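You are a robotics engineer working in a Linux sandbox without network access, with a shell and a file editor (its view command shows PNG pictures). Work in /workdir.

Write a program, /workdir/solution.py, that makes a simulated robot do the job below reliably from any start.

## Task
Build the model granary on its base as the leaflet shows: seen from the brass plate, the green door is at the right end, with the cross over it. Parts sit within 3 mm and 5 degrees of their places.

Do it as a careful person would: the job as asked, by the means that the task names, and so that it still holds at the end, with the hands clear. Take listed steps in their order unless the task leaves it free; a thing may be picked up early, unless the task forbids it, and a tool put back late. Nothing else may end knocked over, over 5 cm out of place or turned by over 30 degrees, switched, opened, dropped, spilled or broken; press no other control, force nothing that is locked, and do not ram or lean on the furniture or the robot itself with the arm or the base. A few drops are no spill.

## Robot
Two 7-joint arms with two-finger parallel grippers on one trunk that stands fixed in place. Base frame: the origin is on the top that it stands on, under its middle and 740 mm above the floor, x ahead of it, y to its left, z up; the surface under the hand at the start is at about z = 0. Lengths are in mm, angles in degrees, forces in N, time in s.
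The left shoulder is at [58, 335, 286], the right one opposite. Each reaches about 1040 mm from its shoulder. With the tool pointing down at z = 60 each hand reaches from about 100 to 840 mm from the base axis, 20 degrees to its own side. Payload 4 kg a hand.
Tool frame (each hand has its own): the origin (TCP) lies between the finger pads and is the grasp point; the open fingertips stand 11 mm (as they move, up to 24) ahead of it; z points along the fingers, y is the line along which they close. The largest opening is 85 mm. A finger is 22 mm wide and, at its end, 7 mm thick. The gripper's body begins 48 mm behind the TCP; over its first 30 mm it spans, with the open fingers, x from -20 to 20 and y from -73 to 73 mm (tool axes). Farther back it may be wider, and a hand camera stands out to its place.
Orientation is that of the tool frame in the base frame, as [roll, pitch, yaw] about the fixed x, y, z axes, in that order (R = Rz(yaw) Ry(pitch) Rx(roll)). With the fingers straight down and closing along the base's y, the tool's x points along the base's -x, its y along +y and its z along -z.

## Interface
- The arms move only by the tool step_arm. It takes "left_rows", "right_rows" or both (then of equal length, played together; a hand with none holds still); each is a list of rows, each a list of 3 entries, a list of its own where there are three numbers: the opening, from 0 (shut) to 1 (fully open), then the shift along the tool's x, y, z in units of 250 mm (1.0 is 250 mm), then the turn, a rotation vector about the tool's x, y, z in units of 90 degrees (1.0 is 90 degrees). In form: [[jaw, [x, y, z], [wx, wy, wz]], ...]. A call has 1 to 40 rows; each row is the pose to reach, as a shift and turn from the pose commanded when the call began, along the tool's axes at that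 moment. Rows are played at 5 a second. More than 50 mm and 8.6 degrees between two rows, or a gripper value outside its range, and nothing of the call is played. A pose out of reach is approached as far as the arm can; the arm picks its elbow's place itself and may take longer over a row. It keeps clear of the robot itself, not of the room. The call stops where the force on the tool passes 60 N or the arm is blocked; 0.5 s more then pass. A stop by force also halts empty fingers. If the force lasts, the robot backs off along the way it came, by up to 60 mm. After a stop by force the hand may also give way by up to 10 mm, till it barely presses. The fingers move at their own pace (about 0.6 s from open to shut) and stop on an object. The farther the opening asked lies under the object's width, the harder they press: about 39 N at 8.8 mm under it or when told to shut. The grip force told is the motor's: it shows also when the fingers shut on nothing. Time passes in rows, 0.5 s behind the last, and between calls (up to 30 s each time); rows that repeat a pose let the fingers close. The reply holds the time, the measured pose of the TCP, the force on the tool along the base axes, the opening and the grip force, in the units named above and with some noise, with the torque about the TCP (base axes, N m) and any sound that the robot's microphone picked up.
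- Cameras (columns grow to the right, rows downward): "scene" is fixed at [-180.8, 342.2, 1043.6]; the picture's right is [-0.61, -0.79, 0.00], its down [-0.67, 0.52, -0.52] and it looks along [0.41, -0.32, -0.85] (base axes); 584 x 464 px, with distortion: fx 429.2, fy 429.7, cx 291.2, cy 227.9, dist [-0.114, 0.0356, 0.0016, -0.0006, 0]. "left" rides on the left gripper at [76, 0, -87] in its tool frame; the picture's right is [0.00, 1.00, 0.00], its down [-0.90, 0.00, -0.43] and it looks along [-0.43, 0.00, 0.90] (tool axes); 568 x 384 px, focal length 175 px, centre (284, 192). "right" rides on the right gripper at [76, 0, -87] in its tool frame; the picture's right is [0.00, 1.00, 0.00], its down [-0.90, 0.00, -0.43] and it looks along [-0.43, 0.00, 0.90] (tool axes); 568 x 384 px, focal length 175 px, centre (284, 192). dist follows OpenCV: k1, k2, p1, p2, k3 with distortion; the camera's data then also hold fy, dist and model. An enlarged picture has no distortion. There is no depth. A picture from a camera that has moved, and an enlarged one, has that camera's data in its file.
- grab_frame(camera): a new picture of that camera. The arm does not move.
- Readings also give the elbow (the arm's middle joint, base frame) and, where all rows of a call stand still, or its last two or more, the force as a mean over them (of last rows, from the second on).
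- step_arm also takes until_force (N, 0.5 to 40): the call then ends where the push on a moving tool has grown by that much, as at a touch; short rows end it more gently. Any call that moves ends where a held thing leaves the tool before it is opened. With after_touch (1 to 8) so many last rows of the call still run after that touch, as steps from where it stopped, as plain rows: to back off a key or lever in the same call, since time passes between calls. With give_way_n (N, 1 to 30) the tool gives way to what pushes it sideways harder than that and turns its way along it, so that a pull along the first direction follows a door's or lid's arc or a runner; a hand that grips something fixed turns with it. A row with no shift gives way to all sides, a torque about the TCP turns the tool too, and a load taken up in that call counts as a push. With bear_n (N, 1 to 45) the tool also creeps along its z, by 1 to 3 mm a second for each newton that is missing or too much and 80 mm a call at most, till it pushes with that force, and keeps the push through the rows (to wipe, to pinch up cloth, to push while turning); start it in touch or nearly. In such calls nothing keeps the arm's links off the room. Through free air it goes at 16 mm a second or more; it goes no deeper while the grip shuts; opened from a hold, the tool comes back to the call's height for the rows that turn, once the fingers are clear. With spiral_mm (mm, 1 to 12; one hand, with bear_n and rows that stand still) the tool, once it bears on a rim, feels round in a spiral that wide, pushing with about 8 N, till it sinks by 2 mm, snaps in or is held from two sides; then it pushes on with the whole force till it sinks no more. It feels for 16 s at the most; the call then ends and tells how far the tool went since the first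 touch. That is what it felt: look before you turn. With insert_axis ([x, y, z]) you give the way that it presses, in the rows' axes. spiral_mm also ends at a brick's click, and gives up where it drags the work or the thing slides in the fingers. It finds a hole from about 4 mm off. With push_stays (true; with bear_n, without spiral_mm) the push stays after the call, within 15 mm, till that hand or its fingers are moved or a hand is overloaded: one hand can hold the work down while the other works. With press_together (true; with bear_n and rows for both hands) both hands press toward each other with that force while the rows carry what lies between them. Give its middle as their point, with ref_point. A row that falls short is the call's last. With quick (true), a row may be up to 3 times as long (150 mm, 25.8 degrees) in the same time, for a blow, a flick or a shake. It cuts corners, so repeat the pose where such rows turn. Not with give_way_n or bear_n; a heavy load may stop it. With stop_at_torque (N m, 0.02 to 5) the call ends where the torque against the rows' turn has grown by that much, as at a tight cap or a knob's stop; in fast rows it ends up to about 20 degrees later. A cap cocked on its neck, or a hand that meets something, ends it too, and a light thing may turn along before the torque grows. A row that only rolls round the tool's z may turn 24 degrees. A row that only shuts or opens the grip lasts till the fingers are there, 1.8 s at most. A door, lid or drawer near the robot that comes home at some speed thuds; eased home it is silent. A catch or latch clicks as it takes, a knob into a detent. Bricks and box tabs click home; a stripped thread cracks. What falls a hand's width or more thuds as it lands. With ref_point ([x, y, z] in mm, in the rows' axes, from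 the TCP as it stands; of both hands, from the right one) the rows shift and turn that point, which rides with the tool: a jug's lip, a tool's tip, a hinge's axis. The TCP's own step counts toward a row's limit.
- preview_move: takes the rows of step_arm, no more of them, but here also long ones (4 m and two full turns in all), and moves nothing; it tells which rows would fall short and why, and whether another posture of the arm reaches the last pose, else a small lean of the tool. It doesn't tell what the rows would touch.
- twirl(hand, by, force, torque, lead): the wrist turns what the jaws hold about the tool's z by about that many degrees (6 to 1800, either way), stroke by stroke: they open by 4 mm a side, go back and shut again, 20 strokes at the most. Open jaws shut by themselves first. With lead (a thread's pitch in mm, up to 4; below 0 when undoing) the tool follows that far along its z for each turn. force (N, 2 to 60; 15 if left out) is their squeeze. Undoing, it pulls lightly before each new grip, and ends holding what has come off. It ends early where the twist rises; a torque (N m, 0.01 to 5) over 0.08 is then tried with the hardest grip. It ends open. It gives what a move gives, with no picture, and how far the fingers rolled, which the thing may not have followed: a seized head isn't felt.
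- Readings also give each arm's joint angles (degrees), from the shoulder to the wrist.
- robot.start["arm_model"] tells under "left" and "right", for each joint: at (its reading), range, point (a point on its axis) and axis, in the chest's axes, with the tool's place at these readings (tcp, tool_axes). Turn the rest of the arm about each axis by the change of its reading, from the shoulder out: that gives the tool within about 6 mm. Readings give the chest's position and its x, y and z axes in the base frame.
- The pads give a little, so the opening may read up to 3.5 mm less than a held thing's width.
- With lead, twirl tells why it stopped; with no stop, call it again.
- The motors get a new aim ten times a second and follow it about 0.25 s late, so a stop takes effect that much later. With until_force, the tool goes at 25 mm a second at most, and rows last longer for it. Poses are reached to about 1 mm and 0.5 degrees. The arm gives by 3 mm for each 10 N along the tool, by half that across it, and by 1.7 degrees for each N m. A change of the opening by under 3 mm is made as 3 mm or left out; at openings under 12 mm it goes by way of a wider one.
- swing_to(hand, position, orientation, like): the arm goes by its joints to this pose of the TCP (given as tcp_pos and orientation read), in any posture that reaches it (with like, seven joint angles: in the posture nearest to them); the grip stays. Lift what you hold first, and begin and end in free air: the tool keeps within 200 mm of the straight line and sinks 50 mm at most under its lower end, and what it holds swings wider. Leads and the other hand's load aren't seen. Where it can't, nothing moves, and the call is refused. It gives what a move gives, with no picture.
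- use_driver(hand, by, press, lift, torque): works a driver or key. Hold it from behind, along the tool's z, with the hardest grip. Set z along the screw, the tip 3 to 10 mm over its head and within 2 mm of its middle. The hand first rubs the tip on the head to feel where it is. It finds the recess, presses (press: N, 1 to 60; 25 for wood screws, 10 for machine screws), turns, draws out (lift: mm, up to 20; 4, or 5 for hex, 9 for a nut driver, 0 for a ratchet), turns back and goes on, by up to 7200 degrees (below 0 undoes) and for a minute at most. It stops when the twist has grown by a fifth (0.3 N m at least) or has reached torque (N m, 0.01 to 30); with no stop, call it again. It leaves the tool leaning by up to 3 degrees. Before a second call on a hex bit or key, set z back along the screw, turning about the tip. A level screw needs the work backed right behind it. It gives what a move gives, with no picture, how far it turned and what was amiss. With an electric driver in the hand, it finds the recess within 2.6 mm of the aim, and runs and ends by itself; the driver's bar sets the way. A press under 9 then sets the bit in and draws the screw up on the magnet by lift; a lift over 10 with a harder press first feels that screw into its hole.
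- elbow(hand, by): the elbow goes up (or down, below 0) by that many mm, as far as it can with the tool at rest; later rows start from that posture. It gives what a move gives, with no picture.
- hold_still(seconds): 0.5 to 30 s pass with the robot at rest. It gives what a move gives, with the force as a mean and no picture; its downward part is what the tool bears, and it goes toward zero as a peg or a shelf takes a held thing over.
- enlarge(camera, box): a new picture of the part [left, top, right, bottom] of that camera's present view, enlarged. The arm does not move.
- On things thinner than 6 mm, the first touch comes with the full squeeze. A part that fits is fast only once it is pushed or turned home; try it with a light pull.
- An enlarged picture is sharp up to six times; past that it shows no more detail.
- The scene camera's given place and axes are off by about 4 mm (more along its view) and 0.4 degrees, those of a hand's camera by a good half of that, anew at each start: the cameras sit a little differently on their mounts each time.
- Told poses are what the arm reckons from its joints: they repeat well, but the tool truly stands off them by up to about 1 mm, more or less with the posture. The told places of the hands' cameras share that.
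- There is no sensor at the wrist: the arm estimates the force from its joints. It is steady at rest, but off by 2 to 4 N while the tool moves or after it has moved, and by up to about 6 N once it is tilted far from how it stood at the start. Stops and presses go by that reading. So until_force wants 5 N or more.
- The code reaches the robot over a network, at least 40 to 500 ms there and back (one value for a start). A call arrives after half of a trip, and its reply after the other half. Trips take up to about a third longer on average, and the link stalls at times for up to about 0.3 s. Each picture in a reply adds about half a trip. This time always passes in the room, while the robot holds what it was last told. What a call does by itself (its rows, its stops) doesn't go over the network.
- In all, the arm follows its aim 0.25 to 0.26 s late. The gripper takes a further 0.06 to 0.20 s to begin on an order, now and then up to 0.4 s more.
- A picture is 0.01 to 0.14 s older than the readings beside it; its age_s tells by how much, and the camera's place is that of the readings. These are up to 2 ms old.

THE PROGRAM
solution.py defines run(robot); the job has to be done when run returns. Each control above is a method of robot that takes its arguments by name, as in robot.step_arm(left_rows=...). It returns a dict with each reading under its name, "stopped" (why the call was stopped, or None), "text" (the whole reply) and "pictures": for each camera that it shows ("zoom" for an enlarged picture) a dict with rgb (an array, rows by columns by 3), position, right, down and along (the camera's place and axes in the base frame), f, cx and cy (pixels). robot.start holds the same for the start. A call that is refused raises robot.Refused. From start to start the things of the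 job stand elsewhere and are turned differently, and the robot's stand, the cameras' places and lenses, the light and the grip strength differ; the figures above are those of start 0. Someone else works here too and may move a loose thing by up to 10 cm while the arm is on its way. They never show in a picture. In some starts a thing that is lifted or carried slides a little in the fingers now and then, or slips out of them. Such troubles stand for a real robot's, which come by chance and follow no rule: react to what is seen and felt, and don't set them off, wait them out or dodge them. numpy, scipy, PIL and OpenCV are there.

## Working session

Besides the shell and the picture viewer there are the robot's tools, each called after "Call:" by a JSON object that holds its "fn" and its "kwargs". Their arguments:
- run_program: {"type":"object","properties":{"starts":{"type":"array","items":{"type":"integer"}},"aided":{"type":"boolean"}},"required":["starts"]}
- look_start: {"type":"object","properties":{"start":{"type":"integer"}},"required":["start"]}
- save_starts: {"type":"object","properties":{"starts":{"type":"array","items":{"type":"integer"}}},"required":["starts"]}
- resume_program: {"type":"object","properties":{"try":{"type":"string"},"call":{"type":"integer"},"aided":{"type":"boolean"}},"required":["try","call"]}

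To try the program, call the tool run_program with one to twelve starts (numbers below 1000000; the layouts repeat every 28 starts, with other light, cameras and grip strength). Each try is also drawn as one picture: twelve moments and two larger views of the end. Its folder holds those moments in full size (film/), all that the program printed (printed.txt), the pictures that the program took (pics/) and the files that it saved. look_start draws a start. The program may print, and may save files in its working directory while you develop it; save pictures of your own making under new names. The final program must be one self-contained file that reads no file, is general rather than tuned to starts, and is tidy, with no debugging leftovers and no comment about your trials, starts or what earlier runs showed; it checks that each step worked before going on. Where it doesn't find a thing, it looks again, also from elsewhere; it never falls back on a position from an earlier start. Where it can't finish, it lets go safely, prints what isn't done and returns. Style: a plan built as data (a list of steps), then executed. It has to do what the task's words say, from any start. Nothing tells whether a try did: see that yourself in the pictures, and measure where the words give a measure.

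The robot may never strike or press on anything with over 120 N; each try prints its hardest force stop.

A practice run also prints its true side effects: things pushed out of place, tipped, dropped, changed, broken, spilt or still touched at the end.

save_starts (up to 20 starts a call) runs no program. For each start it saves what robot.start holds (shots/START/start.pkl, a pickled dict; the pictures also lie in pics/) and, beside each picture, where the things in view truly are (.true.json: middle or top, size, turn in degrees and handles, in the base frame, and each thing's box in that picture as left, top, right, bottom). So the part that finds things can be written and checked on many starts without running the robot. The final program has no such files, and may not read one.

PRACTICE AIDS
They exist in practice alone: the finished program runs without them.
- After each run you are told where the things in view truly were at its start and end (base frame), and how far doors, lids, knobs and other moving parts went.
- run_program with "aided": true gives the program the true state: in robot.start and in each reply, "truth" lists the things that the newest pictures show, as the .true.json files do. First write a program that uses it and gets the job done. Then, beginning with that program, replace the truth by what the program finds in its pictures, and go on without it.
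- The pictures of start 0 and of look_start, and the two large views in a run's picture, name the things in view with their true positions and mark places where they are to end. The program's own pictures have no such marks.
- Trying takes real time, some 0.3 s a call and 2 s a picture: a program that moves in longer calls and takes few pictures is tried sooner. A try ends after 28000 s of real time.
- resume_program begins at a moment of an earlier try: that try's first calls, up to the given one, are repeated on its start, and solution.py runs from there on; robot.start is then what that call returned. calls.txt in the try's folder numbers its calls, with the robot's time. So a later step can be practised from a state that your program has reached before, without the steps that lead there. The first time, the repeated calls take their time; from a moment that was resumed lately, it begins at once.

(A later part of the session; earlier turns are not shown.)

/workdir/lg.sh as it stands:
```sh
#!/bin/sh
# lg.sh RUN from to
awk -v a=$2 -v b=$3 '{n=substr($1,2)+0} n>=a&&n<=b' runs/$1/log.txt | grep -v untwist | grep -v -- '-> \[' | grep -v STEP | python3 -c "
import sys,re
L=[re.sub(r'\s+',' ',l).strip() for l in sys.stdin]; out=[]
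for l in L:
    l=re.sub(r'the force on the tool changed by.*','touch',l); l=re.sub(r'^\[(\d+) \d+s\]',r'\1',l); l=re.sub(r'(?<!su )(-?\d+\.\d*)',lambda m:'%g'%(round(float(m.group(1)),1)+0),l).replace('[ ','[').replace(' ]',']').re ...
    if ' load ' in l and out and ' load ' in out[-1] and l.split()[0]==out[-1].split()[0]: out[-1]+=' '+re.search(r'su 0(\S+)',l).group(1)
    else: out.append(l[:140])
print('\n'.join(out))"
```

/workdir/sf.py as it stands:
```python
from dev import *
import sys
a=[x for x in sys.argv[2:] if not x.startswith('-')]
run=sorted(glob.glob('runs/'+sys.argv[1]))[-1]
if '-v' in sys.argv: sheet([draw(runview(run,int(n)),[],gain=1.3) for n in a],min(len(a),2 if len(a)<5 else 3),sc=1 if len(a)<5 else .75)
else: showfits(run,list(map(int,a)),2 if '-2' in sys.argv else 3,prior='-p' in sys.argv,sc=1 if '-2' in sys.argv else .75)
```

```bash
cd /workdir && ./lg.sh 036_start78 500 685; echo; ./lg.sh 036_start59 740 821 | head -70
```

```text
500 home_in err [-0.3 0 0.3 0.2 0.1 -0.1]
501 descend short 0 err [0.3 0.1 0.4 0.2 0.1 -0.1] F [0.1 -1.4 -4]
507 fit#294 measure floor [0.4 0 -0.4 -0.3 0.1 0] su 0.83 n 502
507 fit#295 measure floor [0.6 0.2 -0.3 -0.2 0.2 -0.1] su 0.83 n 502
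507 placed floor off [0.6 0.2 0 0 0 -0.1] in base [0.5 0.5 79]
507 pick door gable [736.9 -246.5 16.6] right cost 0 tilt 0 width 16 rise 12 exit [0 0 1]
517 fit#296 measure door gable [0.5 0 0.5 0 0 0] su 0.75 n 379
518 home_in err [-0.1 0.2 -0.3 0.1 0.1 0]
519 descend short 0 err [0.1 -0.3 0.7 0.1 -0.1 -0.1] F [-0.4 -1 0.7]
520 jaw 6 -> 16.1 35N F [-0.3 -0.7 0.4]
523 fit#297 load door gable [-0.1 -0.2 -0.1 0.1 0.1 0] su 0.73 n 180 .50 .27 .73 .73 .71 .52 .45 .46
533 fit#306 measure floor [-0.1 -0.3 -0.1 0 0 0] su 0.78 n 598
534 fit#307 load door gable [0 -0.1 0.1 0 -0.1 -0.1] su 0.72 n 181 .67 .26 .72 .72 .54 .52 .43 .44
537 home_in err [0.4 0.3 -0.5 0.4 0.4 0.4]
538 descend short 0 err [0.3 0 0.4 0.1 0.2 0.3] F [0.7 -1.5 -2.1]
544 fit#316 measure door gable [0 -0.1 -0.8 -0.5 -0.1 0] su 0.68 n 359
544 fit#317 measure door gable [0 0.1 -0.7 -0.3 0.1 0.2] su 0.68 n 359
544 placed door gable off [0 0.1 0 0 0 0.3] in base [104.3 0.2 91]
544 pick plain gable [784.8 -275.4 16.6] right cost 0.3 tilt 10 width 16 rise 12 exit [0 0 1]
556 fit#318 measure plain gable [0.4 -0.2 0.6 0 0 -0.2] su 0.69 n 410
559 home_in err [0.1 -0.6 -1.1 0.1 0 0.3]
560 descend short 0 err [0 -0.1 -0.5 0.1 0 0.3] F [-0.4 -0.8 0.5]
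561 jaw 6 -> 16.1 30N F [-0.7 -0.8 0.7]
564 fit#319 load plain gable [-0.1 -0.1 -1.9 0.1 0.2 -0.2] su 0.73 n 171 .65 .37 .73 .71 .64 .52 .42 .35
576 fit#328 measure floor [-0.3 0.2 -0.5 0 0 0] su 0.79 n 503
577 fit#329 load plain gable [-0.2 -0.1 -0.6 0 -0.1 0.1] su 0.66 n 165 .39 .32 .66 .66 .42 .48 .37 .40
579 home_in err [-0.4 -0.1 0.7 -0.2 0.1 -0.2]
580 descend short 0 err [0.5 0.2 0 -0.2 0.1 -0.2] F [0.2 -1 -2.2]
586 fit#338 measure plain gable [-0.2 -0.5 -0.6 -0.1 -0.1 0.2] su 0.66 n 385
586 fit#339 measure plain gable [0.1 -0.5 -0.9 -0.2 0 0] su 0.65 n 385
586 placed plain gable off [0.1 -0.6 0 0 0 0] in base [-103.3 -0.2 91]
586 pick wall [869.5 -200.6 5.1] right cost 1.9 tilt 40 width 5.9 rise 12 exit [0 0 1]
595 fit#340 measure wall rack [0.4 0.1 -0.3 0 0 0] su 0.92 n 82
595 fit#341 measure wall [-0.1 0.3 -0.1 0 0 0.1] su 0.85 n 198
596 home_in err [-0.4 0.2 -2.7 0 0.2 0]
597 descend short 0 err [-0.3 0 -3 0 0.2 -0.1] F [-1.7 -0.8 -0.3]
598 jaw -4.1 -> 6 33N F [-1.4 -0.9 0.2]
602 fit#342 load wall [0.4 0.4 -0.1 0 0 0.3] su 0.88 n 327 .88 .88
617 fit#345 measure door gable [0 0 0 0 0 0] su 0.00 n 0
617 PRINT front wall: the door gable is not where it was
617 search door gable [563.8 -253.2 91]
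635 found door gable [563.9 -252.8 90.6] up [0 0 1] lost []
650 fit#346 measure door gable [0 0 0 0 0 0] su 0.00 n 0
650 PRINT front wall: the door gable is not where it was
650 search door gable [563.9 -252.8 90.6]
668 found door gable [563.9 -252.9 90.6] up [0 0 1] lost []
682 fit#347 measure door gable [0 0 0 0 0 0] su 0.00 n 0
682 PRINT front wall: the door gable is not where it was
682 search door gable [563.9 -252.9 90.6]

742 home_in err [-0.4 -0.4 -0.4 0 0.2 0]
743 descend short 0 err [-0.3 0 -0.7 0 0.2 0] F [-1.3 -1.3 0.7]
744 jaw 6 -> 16 29N F [-0.8 -1.4 0.7]
747 fit#349 load plain gable [0.2 0 0 -0.3 0 0.1] su 0.83 n 172 .70 .40
757 fit#352 measure floor [-0.2 -0.1 -0.1 0 0 -0.1] su 0.81 n 524
758 fit#353 load plain gable [0 0 0.2 -0.1 -0.1 0.1] su 0.76 n 173 .38 .39 .79
763 home_in err [-0.5 -0.8 -0.6 0.4 0.1 0.1]
764 descend short 0 err [0 0.2 0.8 0 -0.2 -0.3] F [-0.2 -0.5 -0.5]
770 fit#357 measure plain gable [-0.1 -0.1 -0.5 -0.1 0.2 -0.1] su 0.82 n 396
770 fit#358 measure plain gable [0.1 0.1 0 -0.1 0.1 -0.5] su 0.82 n 396
770 placed plain gable off [0.1 0.2 0 0 0 -0.5] in base [-104 -0.2 91]
770 pick wall [416.1 -267.9 5.1] right cost 0 tilt 0 width 5.9 rise 12 exit [0 0 1]
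780 fit#359 measure wall rack [-0.3 1 -0.6 0 0 0.1] su 0.88 n 121
780 fit#360 measure wall [-0.2 -0.4 0.4 0 0 -0.1] su 0.91 n 225
781 home_in err [0 0 -0.3 0.1 -0.1 0.1]
782 descend short 0 err [-0.1 -0.4 -0.2 0.1 -0.1 0.1] F [-0.6 -0.8 1.3]
783 jaw -4.1 -> 6 32N F [-0.5 -0.6 1.5]
787 fit#361 load wall [-0.5 -0.6 -2.3 0 0 0] su 0.89 n 291 .90 .91
794 fit#364 measure door gable [-0.4 0.3 -0.3 0 0 0] su 0.78 n 270
794 fit#365 measure plain gable [-0.4 0.1 -0.5 0 0 -0.1] su 0.71 n 133
796 fit#366 load wall [0.1 0.2 -4.9 0 0 -0.1] su 0.86 n 270 .87 .89
797 home_in err [-0.3 0 0.3 -0.1 0 -0.1]
798 descend short 0 err [0.8 -0.4 2 -0.3 -0.7 -0.3] F [-1.6 -2.1 5.1]
800 fit#369 load wall [-0.2 -0.2 -2.7 0 0 -0.1] su 0.81 n 278 .84 .38
801 step_arm STOP stopped in row 14 (right hand): touch
801 descend short 36.6 err [1.4 0 36.6 -0.1 -0.6 -0.5] F [0.4 -1.7 1.9]
803 fit#372 load wall [0.1 -0.1 6.3 0 0 -0.1] su 0.46 n 303 .20 .47
804 PRINT front wall: the wall does not go in
813 fit#375 measure door gable [1 1 -0.1 0 0 0] su 0.65 n 125
813 fit#376 measure plain gable [0.3 0.7 -0.4 0 0 0.6] su 0.80 n 265
815 fit#377 load wall [0.1 -0.2 -0.8 0 0 0.1] su 0.51 n 282 .52 .51
816 home_in err [0.1 -0.1 -0.2 -0.1 -0.1 -0.1]
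817 descend short 0 err [-0.1 -0.3 -0.4 -0.1 -0.1 -0.1] F [-0.2 0 -0.3]
819 fit#380 load wall [0 0.2 0.1 0 0 0] su 0.45 n 279 .46 .51
820 PRINT front wall: the wall does not go in
820 PRINT front wall: the wall cannot be
820 PRINT front wall: the wall cannot be
820 PRINT front wall: the wall cannot be
820 PRINT front wall: the wall cannot be
820 PRINT front wall: the wall cannot be
820 PRINT front wall: the wall cannot be
820 PRINT front wall: the wall cannot be
820 PRINT front wall: the wall cannot be
820 PRINT front wall: the wall cannot be
820 PRINT front wall: the wall cannot be
820 PRINT front wall: the wall cannot be
820 PRINT front wall: the wall cannot be
820 PRINT Stopped: no way is left for front wall. Not done: front wall, back wall, centring the floor, roof, cross, pinnacle, centring the r
821 step_arm STOP stopped in row 14 (right hand): touch
821 descend short 117.2 err [-0.1 -0.2 117.2 -0.1 0.4 -0.1] F [-0.9 -0.3 2.3]
```

```bash
cd /workdir && ./lg.sh 036_start80 400 625 | cut -c1-130; ./lg.sh 036_start80 880 908
```

```text
400 fit#118 measure pillar [0.1 -0.7 0.6 0.5 -0.1 0.1] su 0.71 n 234
400 fit#119 measure pillar [0.4 -0.6 0.7 0.4 -0.2 0] su 0.71 n 234
400 placed pillar 6 off [0.5 -0.6 0 0 0 0] in base [78.5 28.6 12]
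400 pick capstone [357.8 92.8 0] left cost 0 tilt 0 width 41.9 rise 0 exit [0 0 1]
409 fit#120 measure capstone [-0.2 -0.2 1.9 0 0 0.8] su 0.43 n 194
409 PRINT capstone 1: the capstone is not where it was
411 search capstone [357.8 92.8 0]
425 found capstone [261.3 94.3 0] up [0 0 1] lost []
425 pick capstone [389.7 -145.8 0] right cost 0 tilt 0 width 41.9 rise 0 exit [0 0 1]
438 fit#121 measure capstone [-1.6 0.3 1 0 0 0.3] su 0.79 n 170
439 home_in err [0 -0.1 -0.7 0 0 0]
440 descend short 0 err [0.3 -0.2 -0.4 0 0 0.1] F [0.4 -0.2 1.7]
441 jaw 31.9 -> 42.5 28N F [0.4 -0.3 1.9]
443 SLIP capstone at [387.9 -145.7 31.7] width 32.8
443 PRINT capstone 1: the capstone slipped out of the fingers
445 search capstone [387.9 -145.7 31.7]
464 found capstone [389.1 -146.3 9.1] up [0.1 0.1 -1] lost []
464 pick capstone [389.1 -146.3 9.1] right cost 0.7 tilt 3 width 41.9 rise 0 exit [0 0 1]
477 fit#122 measure capstone [-0.3 1 0.2 -3.8 7 -1.5] su 0.66 n 151
478 home_in err [0 0.1 0 0 0 -0.1]
479 descend short 0 err [0.1 -0.1 -0.3 -0.1 0.1 0] F [0.2 0.2 1.7]
480 jaw 31.9 -> 42.5 28N F [0 -0.2 2]
483 fit#123 load capstone [0 -0.3 -1.9 -0.1 -0.1 0] su 0.55 n 126 .56 .28 .55 .55 .37 .40 .17 .20
483 hand_over capstone right [510.1 -136.3 328.6] [0.4 0.9 0.2] [-0.2 -1 -0.2]
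499 pick capstone [517.4 -121.4 332.1] left cost 0 tilt 80 width 41.9 rise 0 exit [0.2 1 0.2]
508 fit#132 measure capstone [1.5 0.2 -0.2 -3.6 0.3 2] su 0.69 n 159
509 home_in err [-0.2 0.2 -0.4 0.1 0 0.3]
510 descend short 0 err [-0.4 -0.3 -0.2 0.1 0 0.2] F [0.8 3.5 -0.9]
511 jaw 31.9 -> 40.7 26N F [2 2.8 -0.3]
514 fit#133 load capstone [-0.5 0.1 -0.1 0 0 0.1] su 0.23 n 113 .36 .14 .26 .31 .28 .24 .25 .33
514 PRINT capstone 1: the capstone does not sit in the fingers as it should
514 set_down capstone [509.8 -129.6 0] up [0 0 1] cost 0.7 tilt 0
543 fit#142 load capstone [-0.5 -0.1 -0.2 0 0.1 0] su 0.38 n 121 .37 .02 .43 .40 .32 .20 .18 .17
544 descend short 0 err [-0.3 0 0.7 -0.1 0.2 -0.1] F [0.2 -1.3 0.5]
545 step_arm STOP stopped in row 6 (left hand): touch
545 descend short 4.8 err [0.4 -0.3 4.8 -0.1 0.2 -0.1] F [0.6 -1.5 0.6]
547 pick capstone [509.8 -129.6 0] right cost 0 tilt 0 width 41.9 rise 0 exit [0 0 1]
572 fit#151 measure capstone [1 0.1 2.7 0 0 -0.2] su 0.61 n 197
573 home_in err [0.5 -0.1 0.3 0.1 -0.1 0.1]
574 descend short 0 err [0.2 0 -0.1 0.1 0 0.1] F [1.8 0.2 1.8]
575 jaw 31.9 -> 40.7 32N F [0.2 0.1 1.3]
578 fit#152 load capstone [-0.2 0.4 0.8 0 0 0] su 0.42 n 127 .36 .03 .46 .46 .22 .28 .16 .23
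579 preview right hand would fall short: row 13, 14, 15, 16, 17, 18, 19 (row 13: joint 6, 7 at its end (1 is at the shoulder); sho
580 preview right hand would fall short: row 14, 15, 16, 17, 18, 19, 20, 21 (row 14: joint 7 at its end (1 is at the shoulder); sh
581 preview right hand would fall short: row 14, 15, 16, 17, 18, 19, 20, 21 (row 14: joint 6, 7 at its end (1 is at the shoulder);
582 preview right hand would fall short: row 15, 16, 17, 18, 19, 20, 21 (row 15: joint 6, 7 at its end (1 is at the shoulder); sho
583 preview right hand would fall short: row 15, 16, 17, 18, 19, 20, 21, 22, 23 (row 15: joint 6, 7 at its end (1 is at the should
584 preview right hand would fall short: row 15, 16, 17, 18, 19, 20, 21, 22 (row 15: joint 6, 7 at its end (1 is at the shoulder);
585 preview right hand would fall short: row 15, 16, 17, 18, 19, 20, 21, 22, 23 (row 15: joint 6, 7 at its end (1 is at the should
586 preview right hand would fall short: row 15, 16, 17, 18, 19, 20, 21, 22, 23, 24 (row 15: joint 6, 7 at its end (1 is at the sh
587 preview right hand would fall short: row 14, 15, 16, 17, 18, 19, 20 (row 14: joint 7 at its end (1 is at the shoulder); short 
588 preview right hand would fall short: row 14, 15, 16, 17, 18, 19, 20, 21 (row 14: joint 6, 7 at its end (1 is at the shoulder);
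589 preview right hand would fall short: row 15, 16, 17, 18, 19, 20, 21, 22 (row 15: joint 6, 7 at its end (1 is at the shoulder);
590 preview right hand would fall short: row 15, 16, 17, 18, 19, 20, 21 (row 15: joint 6, 7 at its end (1 is at the shoulder); sho
591 preview right hand would fall short: row 15, 16, 17, 18, 19, 20, 21, 22, 23 (row 15: joint 6, 7 at its end (1 is at the should
592 preview right hand would fall short: row 14, 15, 16, 17, 18, 19, 20, 21, 22 (row 14: joint 6, 7 at its end (1 is at the should
593 preview right hand would fall short: row 15, 16, 17, 18, 19, 20, 21, 22, 23 (row 15: joint 6, 7 at its end (1 is at the should
594 preview right hand would fall short: row 15, 16, 17, 18, 19, 20, 21, 22, 23, 24, 25 (row 15: joint 6, 7 at its end (1 is at th
595 preview right hand would fall short: row 14, 15, 16, 17, 18, 19 (row 14: joint 6, 7 at its end (1 is at the shoulder); short b
596 preview right hand would fall short: row 15, 16, 17, 18, 19, 20, 21 (row 15: joint 6, 7 at its end (1 is at the shoulder); sho
597 preview right hand would fall short: row 14, 15, 16, 17, 18, 19, 20, 21 (row 14: joint 6, 7 at its end (1 is at the shoulder);
598 preview right hand would fall short: row 14, 15, 16, 17, 18, 19, 20, 21 (row 14: joint 6, 7 at its end (1 is at the shoulder);
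599 preview right hand would fall short: row 14, 15, 16, 17, 18, 19, 20, 21, 22 (row 14: joint 6, 7 at its end (1 is at the should
600 preview right hand would fall short: row 15, 16, 17, 18, 19, 20, 21, 22, 23 (row 15: joint 6, 7 at its end (1 is at the should
601 preview right hand would fall short: row 15, 16, 17, 18, 19, 20, 21, 22, 23 (row 15: joint 6, 7 at its end (1 is at the should
602 preview right hand would fall short: row 15, 16, 17, 18, 19, 20, 21, 22, 23, 24 (row 15: joint 6, 7 at its end (1 is at the sh
603 preview right hand would fall short: row 14, 15, 16, 17, 18 (row 14: joint 7 at its end (1 is at the shoulder); short by 9 mm 
604 preview right hand would fall short: row 14, 15, 16, 17, 18, 19 (row 14: joint 6, 7 at its end (1 is at the shoulder); short b
605 preview right hand would fall short: row 14, 15, 16, 17, 18, 19 (row 14: joint 7 at its end (1 is at the shoulder); short by 9
606 preview right hand would fall short: row 14, 15, 16, 17, 18, 19, 20 (row 14: joint 6, 7 at its end (1 is at the shoulder); sho
607 preview right hand would fall short: row 15, 16, 17, 18, 19, 20, 21 (row 15: joint 6, 7 at its end (1 is at the shoulder); sho
608 preview right hand would fall short: row 15, 16, 17, 18, 19, 20, 21 (row 15: joint 6, 7 at its end (1 is at the shoulder); sho
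609 preview right hand would fall short: row 15, 16, 17, 18, 19, 20, 21, 22 (row 15: joint 6, 7 at its end (1 is at the shoulder);
610 preview right hand would fall short: row 15, 16, 17, 18, 19, 20, 21, 22, 23 (row 15: joint 6, 7 at its end (1 is at the should
618 step_arm STOP stopped in row 11 (right hand): the held thing left the tool; the commanded pose is now the measured one []
618 SLIP capstone at [478.1 -392.4 328.1] width 29.9
618 PRINT capstone 1: the capstone slipped out of the fingers
620 search capstone [478.1 -392.4 328.1]
880 preview right hand would fall short: row 5, 6, 7, 8, 9, 10 (row 5: joint 6, 7 at its end (1 is at the shoulder); short by 37 mm and 1 de
881 preview right hand would fall short: row 6, 7, 8, 9, 10, 11, 12 (row 6: joint 6, 7 at its end (1 is at the shoulder); short by 25 mm and
882 preview right hand would fall short: row 4, 5, 6, 7, 8, 9 (row 4: joint 6, 7 at its end (1 is at the shoulder); short by 29 mm and 1 deg
883 preview right hand would fall short: row 5, 6, 7, 8, 9, 10, 11 (row 5: joint 6, 7 at its end (1 is at the shoulder); short by 15 mm and 
890 PRINT capstone 1: the capstone is nowhere to be seen
890 pick capstone [261.3 94.3 0] left cost 0.1 tilt 0 width 41.9 rise 0 exit [0 0 1]
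892 preview right hand would fall short: row 15 (row 15: joint 5, 7 at its end (1 is at the shoulder); short by 32 mm and 9 degrees; another
893 preview right hand would fall short: row 16, 17 (row 16: joint 5, 7 at its end (1 is at the shoulder); short by 33 mm and 9 degrees; ano
894 preview right hand would fall short: row 17 (row 17: joint 5, 7 at its end (1 is at the shoulder); short by 31 mm and 9 degrees; another
895 preview right hand would fall short: row 17, 18 (row 17: joint 5, 7 at its end (1 is at the shoulder); short by 32 mm and 9 degrees; ano
896 preview right hand would fall short: row 18 (row 18: joint 5, 7 at its end (1 is at the shoulder); short by 30 mm and 9 degrees; another
897 preview right hand would fall short: row 19, 20 (row 19: joint 5, 7 at its end (1 is at the shoulder); short by 30 mm and 9 degrees; ano
898 preview right hand would fall short: row 19 (row 19: joint 5, 7 at its end (1 is at the shoulder); short by 30 mm and 9 degrees; another
899 preview right hand would fall short: row 20, 21 (row 20: joint 5, 7 at its end (1 is at the shoulder); short by 30 mm and 9 degrees; ano
900 preview right hand would fall short: row 15 (row 15: joint 5, 7 at its end (1 is at the shoulder); short by 32 mm and 9 degrees; another
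901 preview right hand would fall short: row 16, 17 (row 16: joint 5, 7 at its end (1 is at the shoulder); short by 33 mm and 9 degrees; ano
902 preview right hand would fall short: row 17 (row 17: joint 5, 7 at its end (1 is at the shoulder); short by 31 mm and 9 degrees; another
903 preview right hand would fall short: row 17, 18 (row 17: joint 5, 7 at its end (1 is at the shoulder); short by 32 mm and 9 degrees; ano
904 preview right hand would fall short: row 18 (row 18: joint 5, 7 at its end (1 is at the shoulder); short by 30 mm and 9 degrees; another
905 preview right hand would fall short: row 19, 20 (row 19: joint 5, 7 at its end (1 is at the shoulder); short by 30 mm and 9 degrees; ano
906 preview right hand would fall short: row 19 (row 19: joint 5, 7 at its end (1 is at the shoulder); short by 30 mm and 9 degrees; another
907 preview right hand would fall short: row 20, 21 (row 20: joint 5, 7 at its end (1 is at the shoulder); short by 30 mm and 9 degrees; ano
907 PRINT capstone 1: the right arm finds no way back
907 pick capstone [261.3 94.3 0] left cost 0.1 tilt 0 width 41.9 rise 0 exit [0 0 1]
```

```bash
cd /workdir && export OMP_NUM_THREADS=1 && ls runs/036_start78/views | awk '$1+0>600 && $1+0<620' | tr '\n' ' '; python3 sf.py 036_start78 345 342 -2 -p; cp v/a.png v/b.png; python3 sf.py 036_start59 361 366 369 372 373 374 377 380 381
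```

```text
0601.pkl 0602.pkl 0613.pkl 0617.pkl 
```

View /workdir/v/b.png

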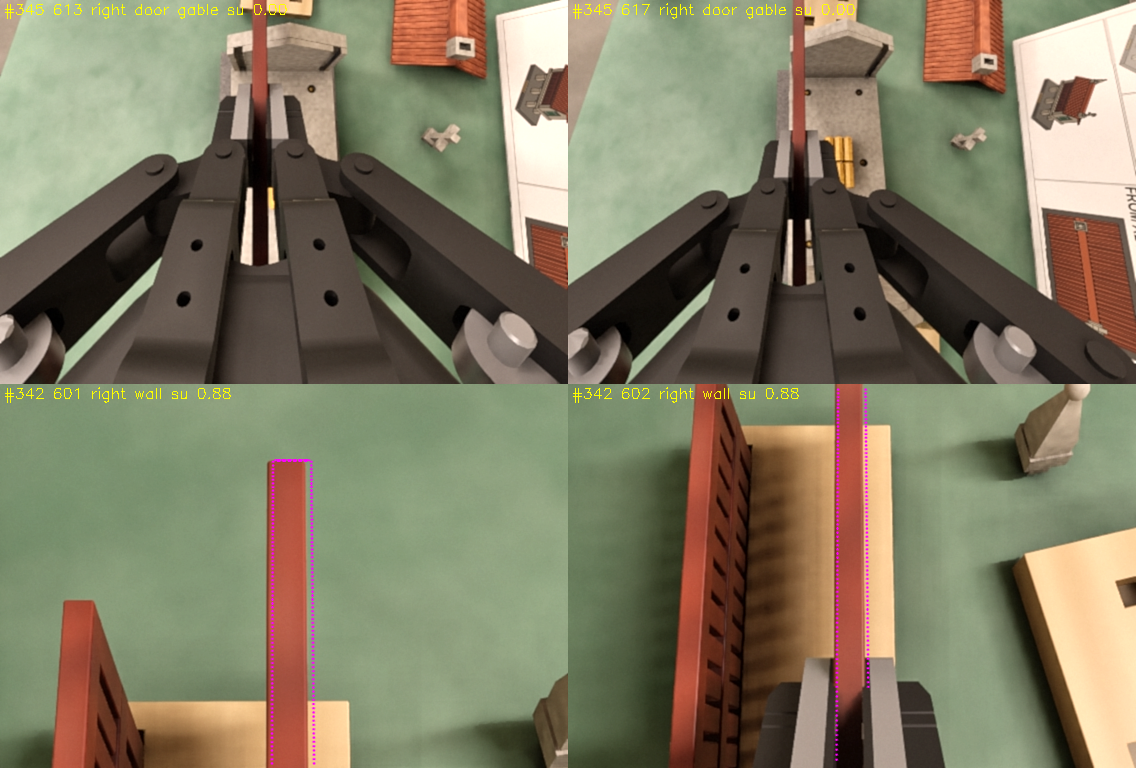

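View /workdir/v/a.png

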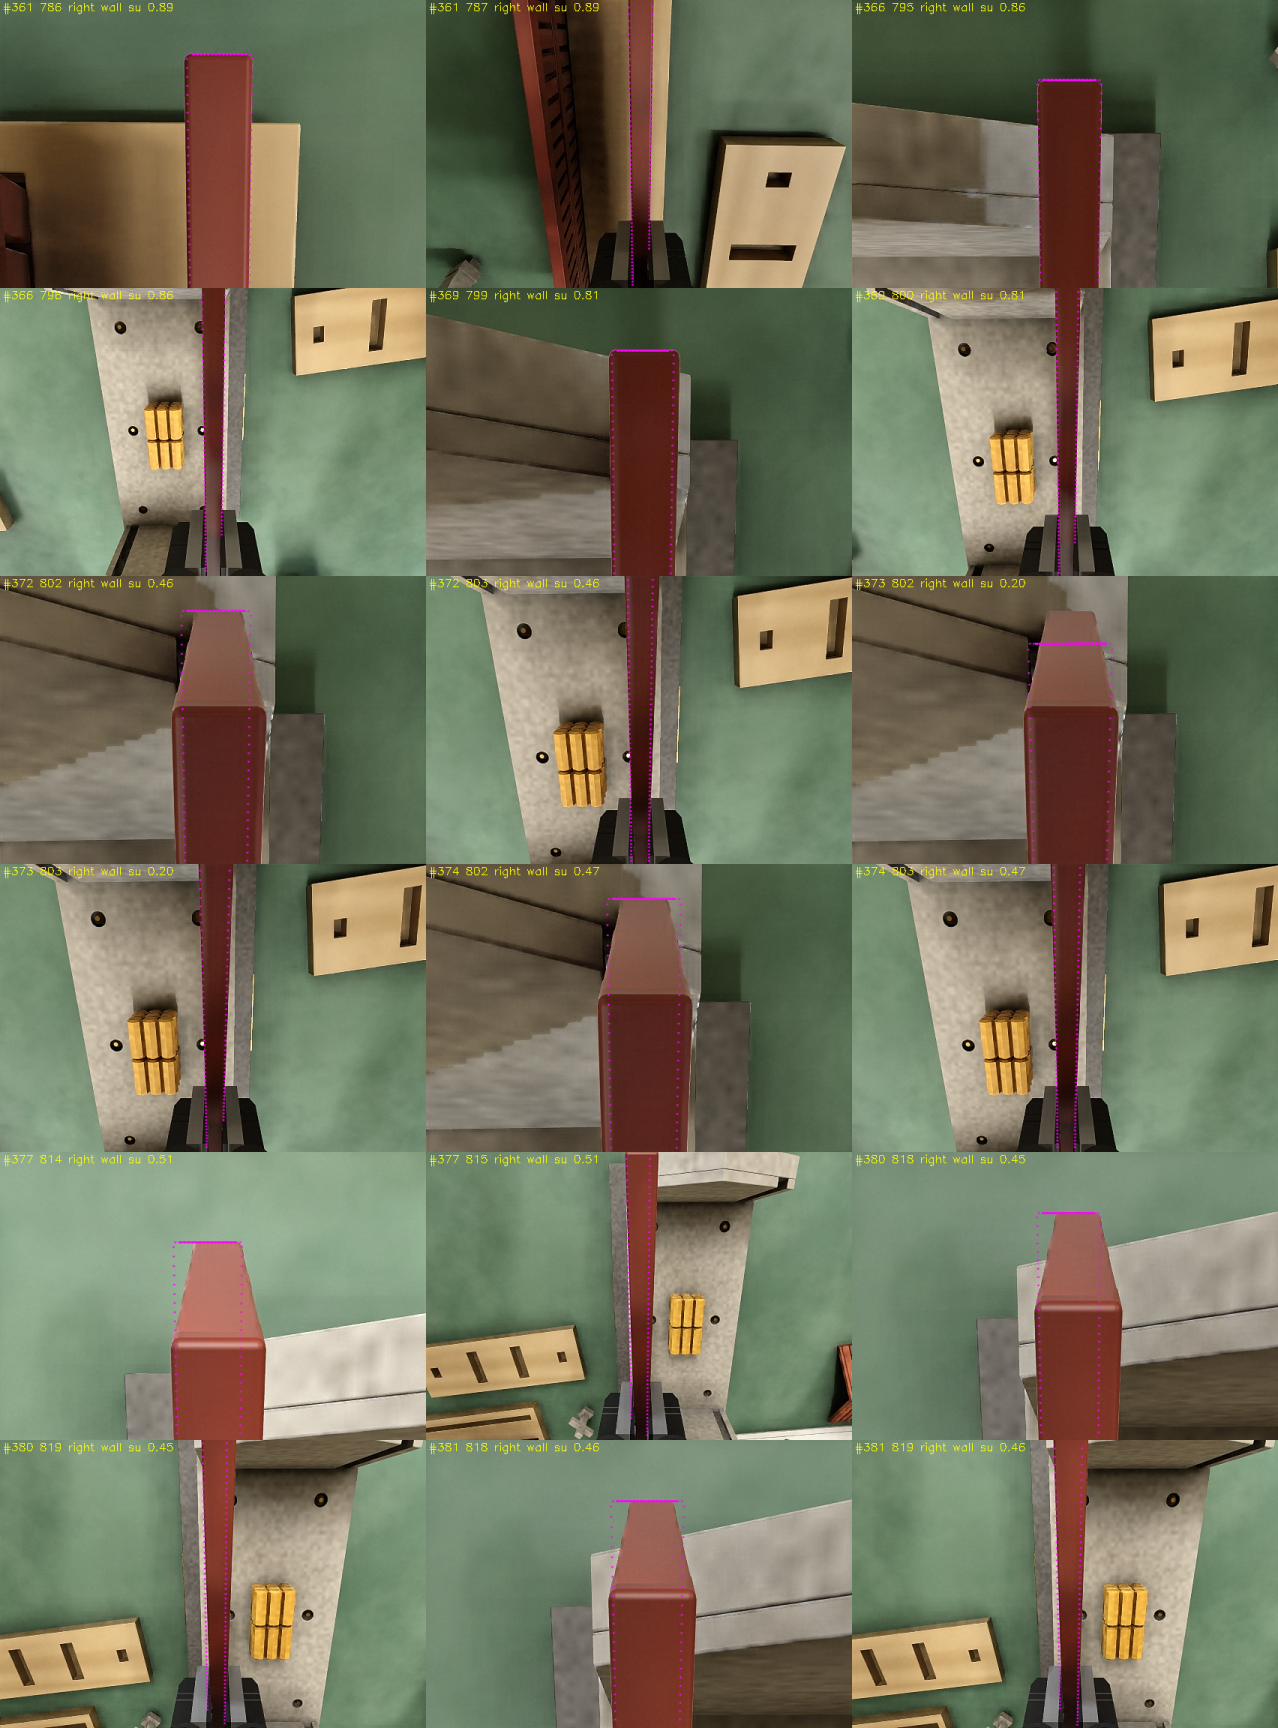

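```bash
cd /workdir && grep -E "fit#(36[1-9]|37[0-4]) " runs/036_start59/log.txt | cut -c1-150; cat t77.py; cat src/d_fit.py
```

```text
[787 1022s]    fit#361 fitted wall moved [-0.46 -0.63 -2.26  0.   -0.02  0.03] su 0.89 n 291
[787 1022s]    fit#362 fitted wall moved [-0.54 -0.44 -0.   -0.47  0.04  0.17] su 0.90 n 289
[787 1022s]    fit#363 fitted wall moved [ 0.44  2.92  2.27  3.44 -0.54 -0.06] su 0.91 n 280
[794 1032s]    fit#364 measure door gable moved [-0.39  0.27 -0.33  0.    0.    0.03] su 0.78 n 270
[794 1032s]    fit#365 measure plain gable moved [-0.41  0.05 -0.5   0.    0.   -0.14] su 0.71 n 133
[796 1032s]    fit#366 fitted wall moved [ 0.14  0.19 -4.9  -0.01  0.   -0.12] su 0.86 n 270
[796 1032s]    fit#367 fitted wall moved [-3.2   1.13 -0.    0.96  3.06 -0.04] su 0.87 n 273
[796 1032s]    fit#368 fitted wall moved [ 1.89 -0.46 -2.91 -0.58 -1.81 -0.09] su 0.89 n 270
[800 1038s]    fit#369 fitted wall moved [-0.17 -0.16 -2.68  0.01 -0.   -0.08] su 0.81 n 278
[800 1038s]    fit#370 fitted wall moved [-1.03  0.03 -0.03  0.06  0.14  0.08] su 0.84 n 277
[800 1038s]    fit#371 fitted wall moved [ 6.93 -2.1  -4.27 -2.46 -7.68 -0.24] su 0.38 n 278
[803 1043s]    fit#372 fitted wall moved [ 0.11 -0.13  6.26  0.02 -0.01 -0.11] su 0.46 n 303
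[803 1043s]    fit#373 fitted wall moved [ 11.18  -4.02   0.16  -4.18 -12.92  -0.04] su 0.20 n 315
[803 1043s]    fit#374 fitted wall moved [ 2.61 -0.9  -0.91 -1.12 -3.46 -0.07] su 0.47 n 308
"replay sight_edge along runs, carrying the new estimate on"
from dev import *
import sys,types
DZ=-1.5 if '-o' in sys.argv else 0
for g in [a for a in sys.argv[1:] if a[0]!='-']:
  for run in sorted(glob.glob('runs/'+g)):
    F=pickle.load(open(f'{run}/fits.pkl','rb')); held=None; last=None; out=[]
    for i,f in enumerate(F):
        if f['kind']=='wall' and f['who']!='fitted':
            if held is not None: out.append('\n      ')
            held=None
        if f['who']!='fitted' or f['views']==last: continue
        last=f['views']; d=pickle.load(open(f"{run}/views/{last[0]:04d}.pkl",'rb')); V=[runview(run,n,2) for n in last]
        if held is None: held=h0=inverse(d['before'])@f['prior']@shift(z=DZ); out.append('x%.0f'%inverse(held)[0,3])
        it=iter(V); P=d['before']; arm=types.SimpleNamespace(pose=P,held=held,photograph=lambda *a,**k:next(it),view_from=lambda p:V[0])
        r,_=Hands.sight_edge(None,arm); held=inverse(P)@r.pose
        m=offset(np.eye(4),inverse(h0@shift(z=33))@held@shift(z=33))
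        out.append('%d:%.1f,%.1f,%.1f°(%.2f|%.2f)'%(last[1],m[0],m[2],m[4],r.support,max(x['support'] for x in F[i:i+3])))
    print(run[5:],' '.join(out).rstrip())
# ---------------------------------------------------------------- pictures and fitting shapes to them

class View:
    """A picture with its camera's pose (x right, y down, z ahead) and whatever of the robot is in the way."""

    def __init__(self, picture, mount=np.eye(4), screens=()):
        self.rgb, self.focus = picture["rgb"], picture["f"]
        self.centre = np.array([picture["cx"], picture["cy"]]) - 0.5
        self.size = np.array(self.rgb.shape[1::-1])
        self.lens = np.array([[self.focus, 0.0, self.centre[0]], [0.0, self.focus, self.centre[1]], [0.0, 0.0, 1.0]])
        if "dist" in picture:
            self.rgb = cv2.undistort(self.rgb, self.lens, np.array(picture["dist"]))
        self.told = shift(*picture["position"])
        self.told[:3, :3] = Rotation.from_matrix(np.column_stack([picture[key] for key in ("right", "down", "along")])).as_matrix()
        self.remount(mount)
        self.screens = list(screens)
        self.tint = self.paints = None

    def remount(self, mount):
        self.pose = self.told @ mount
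        self.eye = self.pose[:3, 3]

    def project(self, points):
        local = (points - self.eye) @ self.pose[:3, :3]
        return self.centre + self.focus * local[..., :2] / np.maximum(local[..., 2:], 1e-3)

    def shows(self, pixels, margin=0):
        return ((pixels >= margin) & (pixels <= self.size - 1 - margin)).all(-1)

    def ahead(self, ends):
        """Those parts of some edges that lie well ahead of the camera."""
        depth = (ends - self.eye) @ self.pose[:3, 2] - 20.0
        ends, depth = ends[depth.max(1) > 0], depth[depth.max(1) > 0]
        behind = np.minimum(depth, 0.0) / np.minimum(depth - depth[:, ::-1], -1e-9)
        return ends + behind[..., None] * (ends[:, ::-1] - ends)

    def silhouette(self, bodies):
        """The pixels that the bodies cover."""
        mask = np.zeros(self.size[::-1], np.uint8)
        for shape, pose in bodies:
            middle = (carry(pose, shape.centre) - self.eye) @ self.pose[:3, :3]
            slack = shape.radius * np.hypot(self.focus, self.size.max() + np.abs(self.centre).max())
            if np.any(np.abs(self.focus * middle[:2] + (self.centre - self.size / 2) * middle[2]) > self.size / 2 * middle[2] + slack):
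                continue
            for solid in shape.solids:
                pixels = self.project(self.ahead(carry(pose, solid.edges[:, :2]))).reshape(-1, 2)
                if len(pixels):
                    cv2.fillConvexPoly(mask, cv2.convexHull(np.round(pixels * 4).astype(np.int32)), 1, shift=2)
        return mask > 0

    def blind(self):
        """The pixels on or near whatever is in the way, other than the camera's own gripper."""
        return cv2.dilate(self.silhouette(self.screens[2:]).view(np.uint8), np.ones((9, 9), np.uint8)) > 0

    def clear(self, pixels):
        columns, rows = np.moveaxis(np.clip(np.round(pixels), 0, self.size - 1).astype(int), -1, 0)
        return ~self.blind[rows, columns]

    def smooth(self):
        return cv2.GaussianBlur(self.rgb.astype(np.uint16) * 256, (0, 0), 0.7)

    def colours(self, pixels):
        flat = pixels.reshape(len(pixels), -1, 2).astype(np.float32)
        found = cv2.remap(self.smooth, flat, None, cv2.INTER_LINEAR, borderMode=cv2.BORDER_REPLICATE)
        return found.reshape(pixels.shape[:-1] + (3,)) / np.float32(256.0)


Trace = namedtuple("Trace", "points pixels normals levers contrast scale")
Fit = namedtuple("Fit", "pose support count")


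def edge_points(body, view, others, pitch):
    """Points on those edges of a body that the view shows, and the stretch of edge that each stands for."""
    shape, pose = body
    ends, normals = carry(pose, shape.edges[:, :2]), shape.edges[:, 2:] @ pose[:3, :3].T
    facing = np.einsum("ekj,ej->ek", normals, unit(view.eye - ends.mean(1)))
    sharp = np.einsum("ej,ej->e", normals[:, 0], normals[:, 1])
    sharp = (sharp < 0.8) | (sharp > 0.99999)
    ends = view.ahead(ends[(facing.max(1) > 0.08) & sharp | (facing.max(1) > 0) & (facing.min(1) <= 0) & ~sharp])
    lengths = np.linalg.norm(np.diff(view.project(ends), axis=1)[:, 0], axis=1)
    counts = np.where(lengths > 1.0, np.clip(np.round(lengths / pitch), 1, 300), 0).astype(int)
    edge = np.repeat(np.arange(len(ends)), counts)
    stretch = (ends[edge, 1] - ends[edge, 0]) / counts[edge, None]
    points = ends[edge, 0] + stretch * (np.arange(len(edge)) - (np.cumsum(counts) - counts)[edge] + 0.5)[:, None]
    keep = view.shows(view.project(points), 3)
    keep[keep] = ~hidden(view.eye, points[keep], [body, *others, *view.screens])
    return points[keep], stretch[keep]


def trace(body, view, others, reach, pitch):
    """The contrast across a body's edges, out to reach pixels, and how a move of the body shifts each edge."""
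    points, stretch = edge_points(body, view, others, pitch)
    clear = view.clear(view.project(points))
    if not clear.any():
        return None
    points, stretch = points[clear], stretch[clear]
    pixels = view.project(points)
    along = view.project(points + stretch / 2) - view.project(points - stretch / 2)
    normals = unit(along) @ np.array([[0.0, 1.0], [-1.0, 0.0]])
    across = np.arange(-reach - 1, reach + 2)[:, None, None] * normals[:, None, None]
    strips = pixels[:, None, None] + across + np.linspace(-0.4, 0.4, 5)[:, None] * along[:, None, None]
    profile = view.colours(strips).mean(2)
    contrast = np.linalg.norm(profile[:, 2:] - profile[:, :-2], axis=2) / (0.02 * profile[:, 1:-1].mean(2) + 2.0)
    contrast *= view.clear(strips[:, 1:-1, 2])
    pull = np.stack([((view.project(points + 0.01 * axis) - pixels) * normals).sum(1) / 0.01 for axis in np.eye(3)], 1)
    levers = np.hstack([pull, np.radians(np.cross(points - body.pose[:3, 3], pull))])
    return Trace(points, pixels, normals, levers, contrast, np.linalg.norm(pull, axis=1))


def traces(body, views, others, reach, pitch=7.0):
    found = [one for one in (trace(body, view, others, reach, pitch) for view in views) if one]
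    return Trace(*map(np.concatenate, zip(*found))) if found else None


def edginess(contrast):
    """From 0 for grain to 1 for a plain edge."""
    return contrast ** 2 / (contrast ** 2 + 9.0)


def nearest_edges(found):
    """For each point, the offset in pixels of the edge that suits it best, and how plain that edge is."""
    contrast = found.contrast
    reach = contrast.shape[1] // 2
    before, middle, after = contrast[:, :-2], contrast[:, 1:-1], contrast[:, 2:]
    offsets = np.arange(1 - reach, reach)
    merit = np.where((middle >= before) & (middle > after), edginess(middle), 0.0)
    rows, best = np.arange(len(merit)), (merit * np.exp(-(offsets / reach) ** 2 * 1.5)).argmax(1)
    before, middle, after = before[rows, best], middle[rows, best], after[rows, best]
    fraction = np.clip((after - before) / np.maximum(2 * (2 * middle - before - after), 1e-6), -0.5, 0.5)
    return offsets[best] + fraction, merit[rows, best]


def search(body, views, others, axes):
    """The best pose within the moves spanned by the columns of axes, by random trials on a blurred edge score."""
    dice = np.random.default_rng(0)
    pose = body.pose
    for share in (1.0, 0.35):
        probe = traces(Body(body.shape, pose), views, others, 1, 14.0)
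        if probe is None:
            break
        reach = int(np.clip(np.percentile(np.abs(probe.levers @ axes).sum(1), 80) * share, 4, 90))
        found = traces(Body(body.shape, pose), views, others, reach, max(7.0, len(probe.points) / 25.0))
        merit = edginess(found.contrast)
        merit = merit * (found.contrast >= ndimage.maximum_filter1d(found.contrast, 3, axis=1))
        merit = ndimage.maximum_filter1d(merit, 1 + 2 * (reach // 20), axis=1)
        merit = np.pad(ndimage.gaussian_filter1d(merit, 0.6 + reach / 25, axis=1), ((0, 0), (1, 1)))
        levers = (found.levers @ axes).astype(np.float32)
        rows = np.arange(len(merit)) * merit.shape[1]
        trials = dice.uniform(-share, share, (4000, axes.shape[1]))
        trials[0] = 0.0
        for spread in (0.12, 0.05, 0.02, 0.0):
            places = np.clip(trials.astype(np.float32) @ levers.T + (reach + 1.5), 0, 2 * reach + 2).astype(int)
            scores = merit.ravel()[places + rows].mean(1) * (1.0 - 0.05 * (trials ** 2).mean(1))
            best = trials[np.argsort(-scores)[:20]]
            trials = np.vstack([best, best.repeat(40, 0) + dice.normal(0, spread * share, (800, axes.shape[1]))])
        pose = nudge(pose, axes @ best[0])
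    return pose


def solve(levers, offsets, merit, strayed, tolerance):
    """The step that takes up most of the offsets, heeding neither stray ones nor moves that they leave open."""
    step = np.zeros(len(strayed))
    for _ in range(6):
        weighted = levers.T * merit / (1.0 + ((offsets - levers @ step) / tolerance) ** 2) ** 2 / 4.0
        step = np.linalg.solve(weighted @ levers + np.eye(len(step)), weighted @ offsets - strayed)
    return step


def settle(body, views, others, axes, prior):
    """The pose that lays the body's edges on the nearest ones in the views, staying loosely near the prior."""
    pose, support, count = body.pose, 0.0, 0
    for reach in (6, 4, 3):
        found = traces(Body(body.shape, pose), views, others, reach)
        if found is None:
            return Fit(pose, 0.0, 0)
        offsets, merit = nearest_edges(found)
        levers = found.levers @ axes
        strayed = np.linalg.lstsq(axes, offset(prior, pose), rcond=None)[0]
        step = solve(levers, offsets, merit, strayed, reach / 4)
        pose = nudge(pose, axes @ step)
        support, count = np.mean(merit * np.exp(-((offsets - levers @ step) / 1.5) ** 2)), len(merit)
    return Fit(pose, support, count)


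def freedom(slack, frame=np.eye(4), pivot=np.zeros(3)):
    """Moves of the given sizes along a frame's axes, and about them at a pivot off the origin, as columns; a size of zero leaves one out."""
    moves = np.kron(np.eye(2), frame[:3, :3]) * slack
    moves[:3] += np.radians(np.cross(pivot, moves[3:].T).T)
    return moves[:, np.array(slack) > 0]


def fit(body, views, others, wide, fine):
    """Search for a body within the wide moves, then settle it with the fine ones."""
    pose = body.pose if wide is None else search(body, views, others, wide)
    return settle(Body(body.shape, pose), views, others, fine, body.pose)


def calibrate(views, bodies):
    """How one camera sits on its mount, from its views of bodies that stand on the table."""
    poses, mount = [body.pose for body in bodies], np.zeros(6)
    sliding = freedom((4.0, 4.0, 0.0, 0.0, 0.0, 2.0))
    slack = np.array([3.0, 3.0, 5.0, 0.3, 0.3, 0.3])
    for reach in (18, 14, 12, 10, 8, 6, 5, 4, 3, 3):
        for view in views:
            view.remount(nudge(np.eye(4), mount))
        placed = [Body(body.shape, pose) for body, pose in zip(bodies, poses)]
        levers, offsets, merits = [np.zeros((0, 6 + 3 * len(bodies)))], [[]], [[]]
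        for view, (k, body) in itertools.product(views, enumerate(placed)):
            found = trace(body, view, placed[:k] + placed[k + 1:], reach, 14.0)
            if found:
                pull, rows = found.levers[:, :3], np.zeros((len(found.points), levers[0].shape[1]))
                rows[:, :6] = -np.hstack([pull, np.radians(np.cross(found.points - view.eye, pull))]) @ freedom(slack, view.pose)
                rows[:, 6 + 3 * k:9 + 3 * k] = found.levers @ sliding
                for collected, values in zip((levers, offsets, merits), (rows, *nearest_edges(found))):
                    collected.append(values)
        strayed = np.concatenate([mount / slack, np.zeros(3 * len(bodies))])
        step = solve(*map(np.concatenate, (levers, offsets, merits)), strayed, reach / 4)
        mount = mount + step[:6] * slack
        poses = [nudge(pose, sliding @ move) for pose, move in zip(poses, step[6:].reshape(-1, 3))]
    return nudge(np.eye(4), mount)
```

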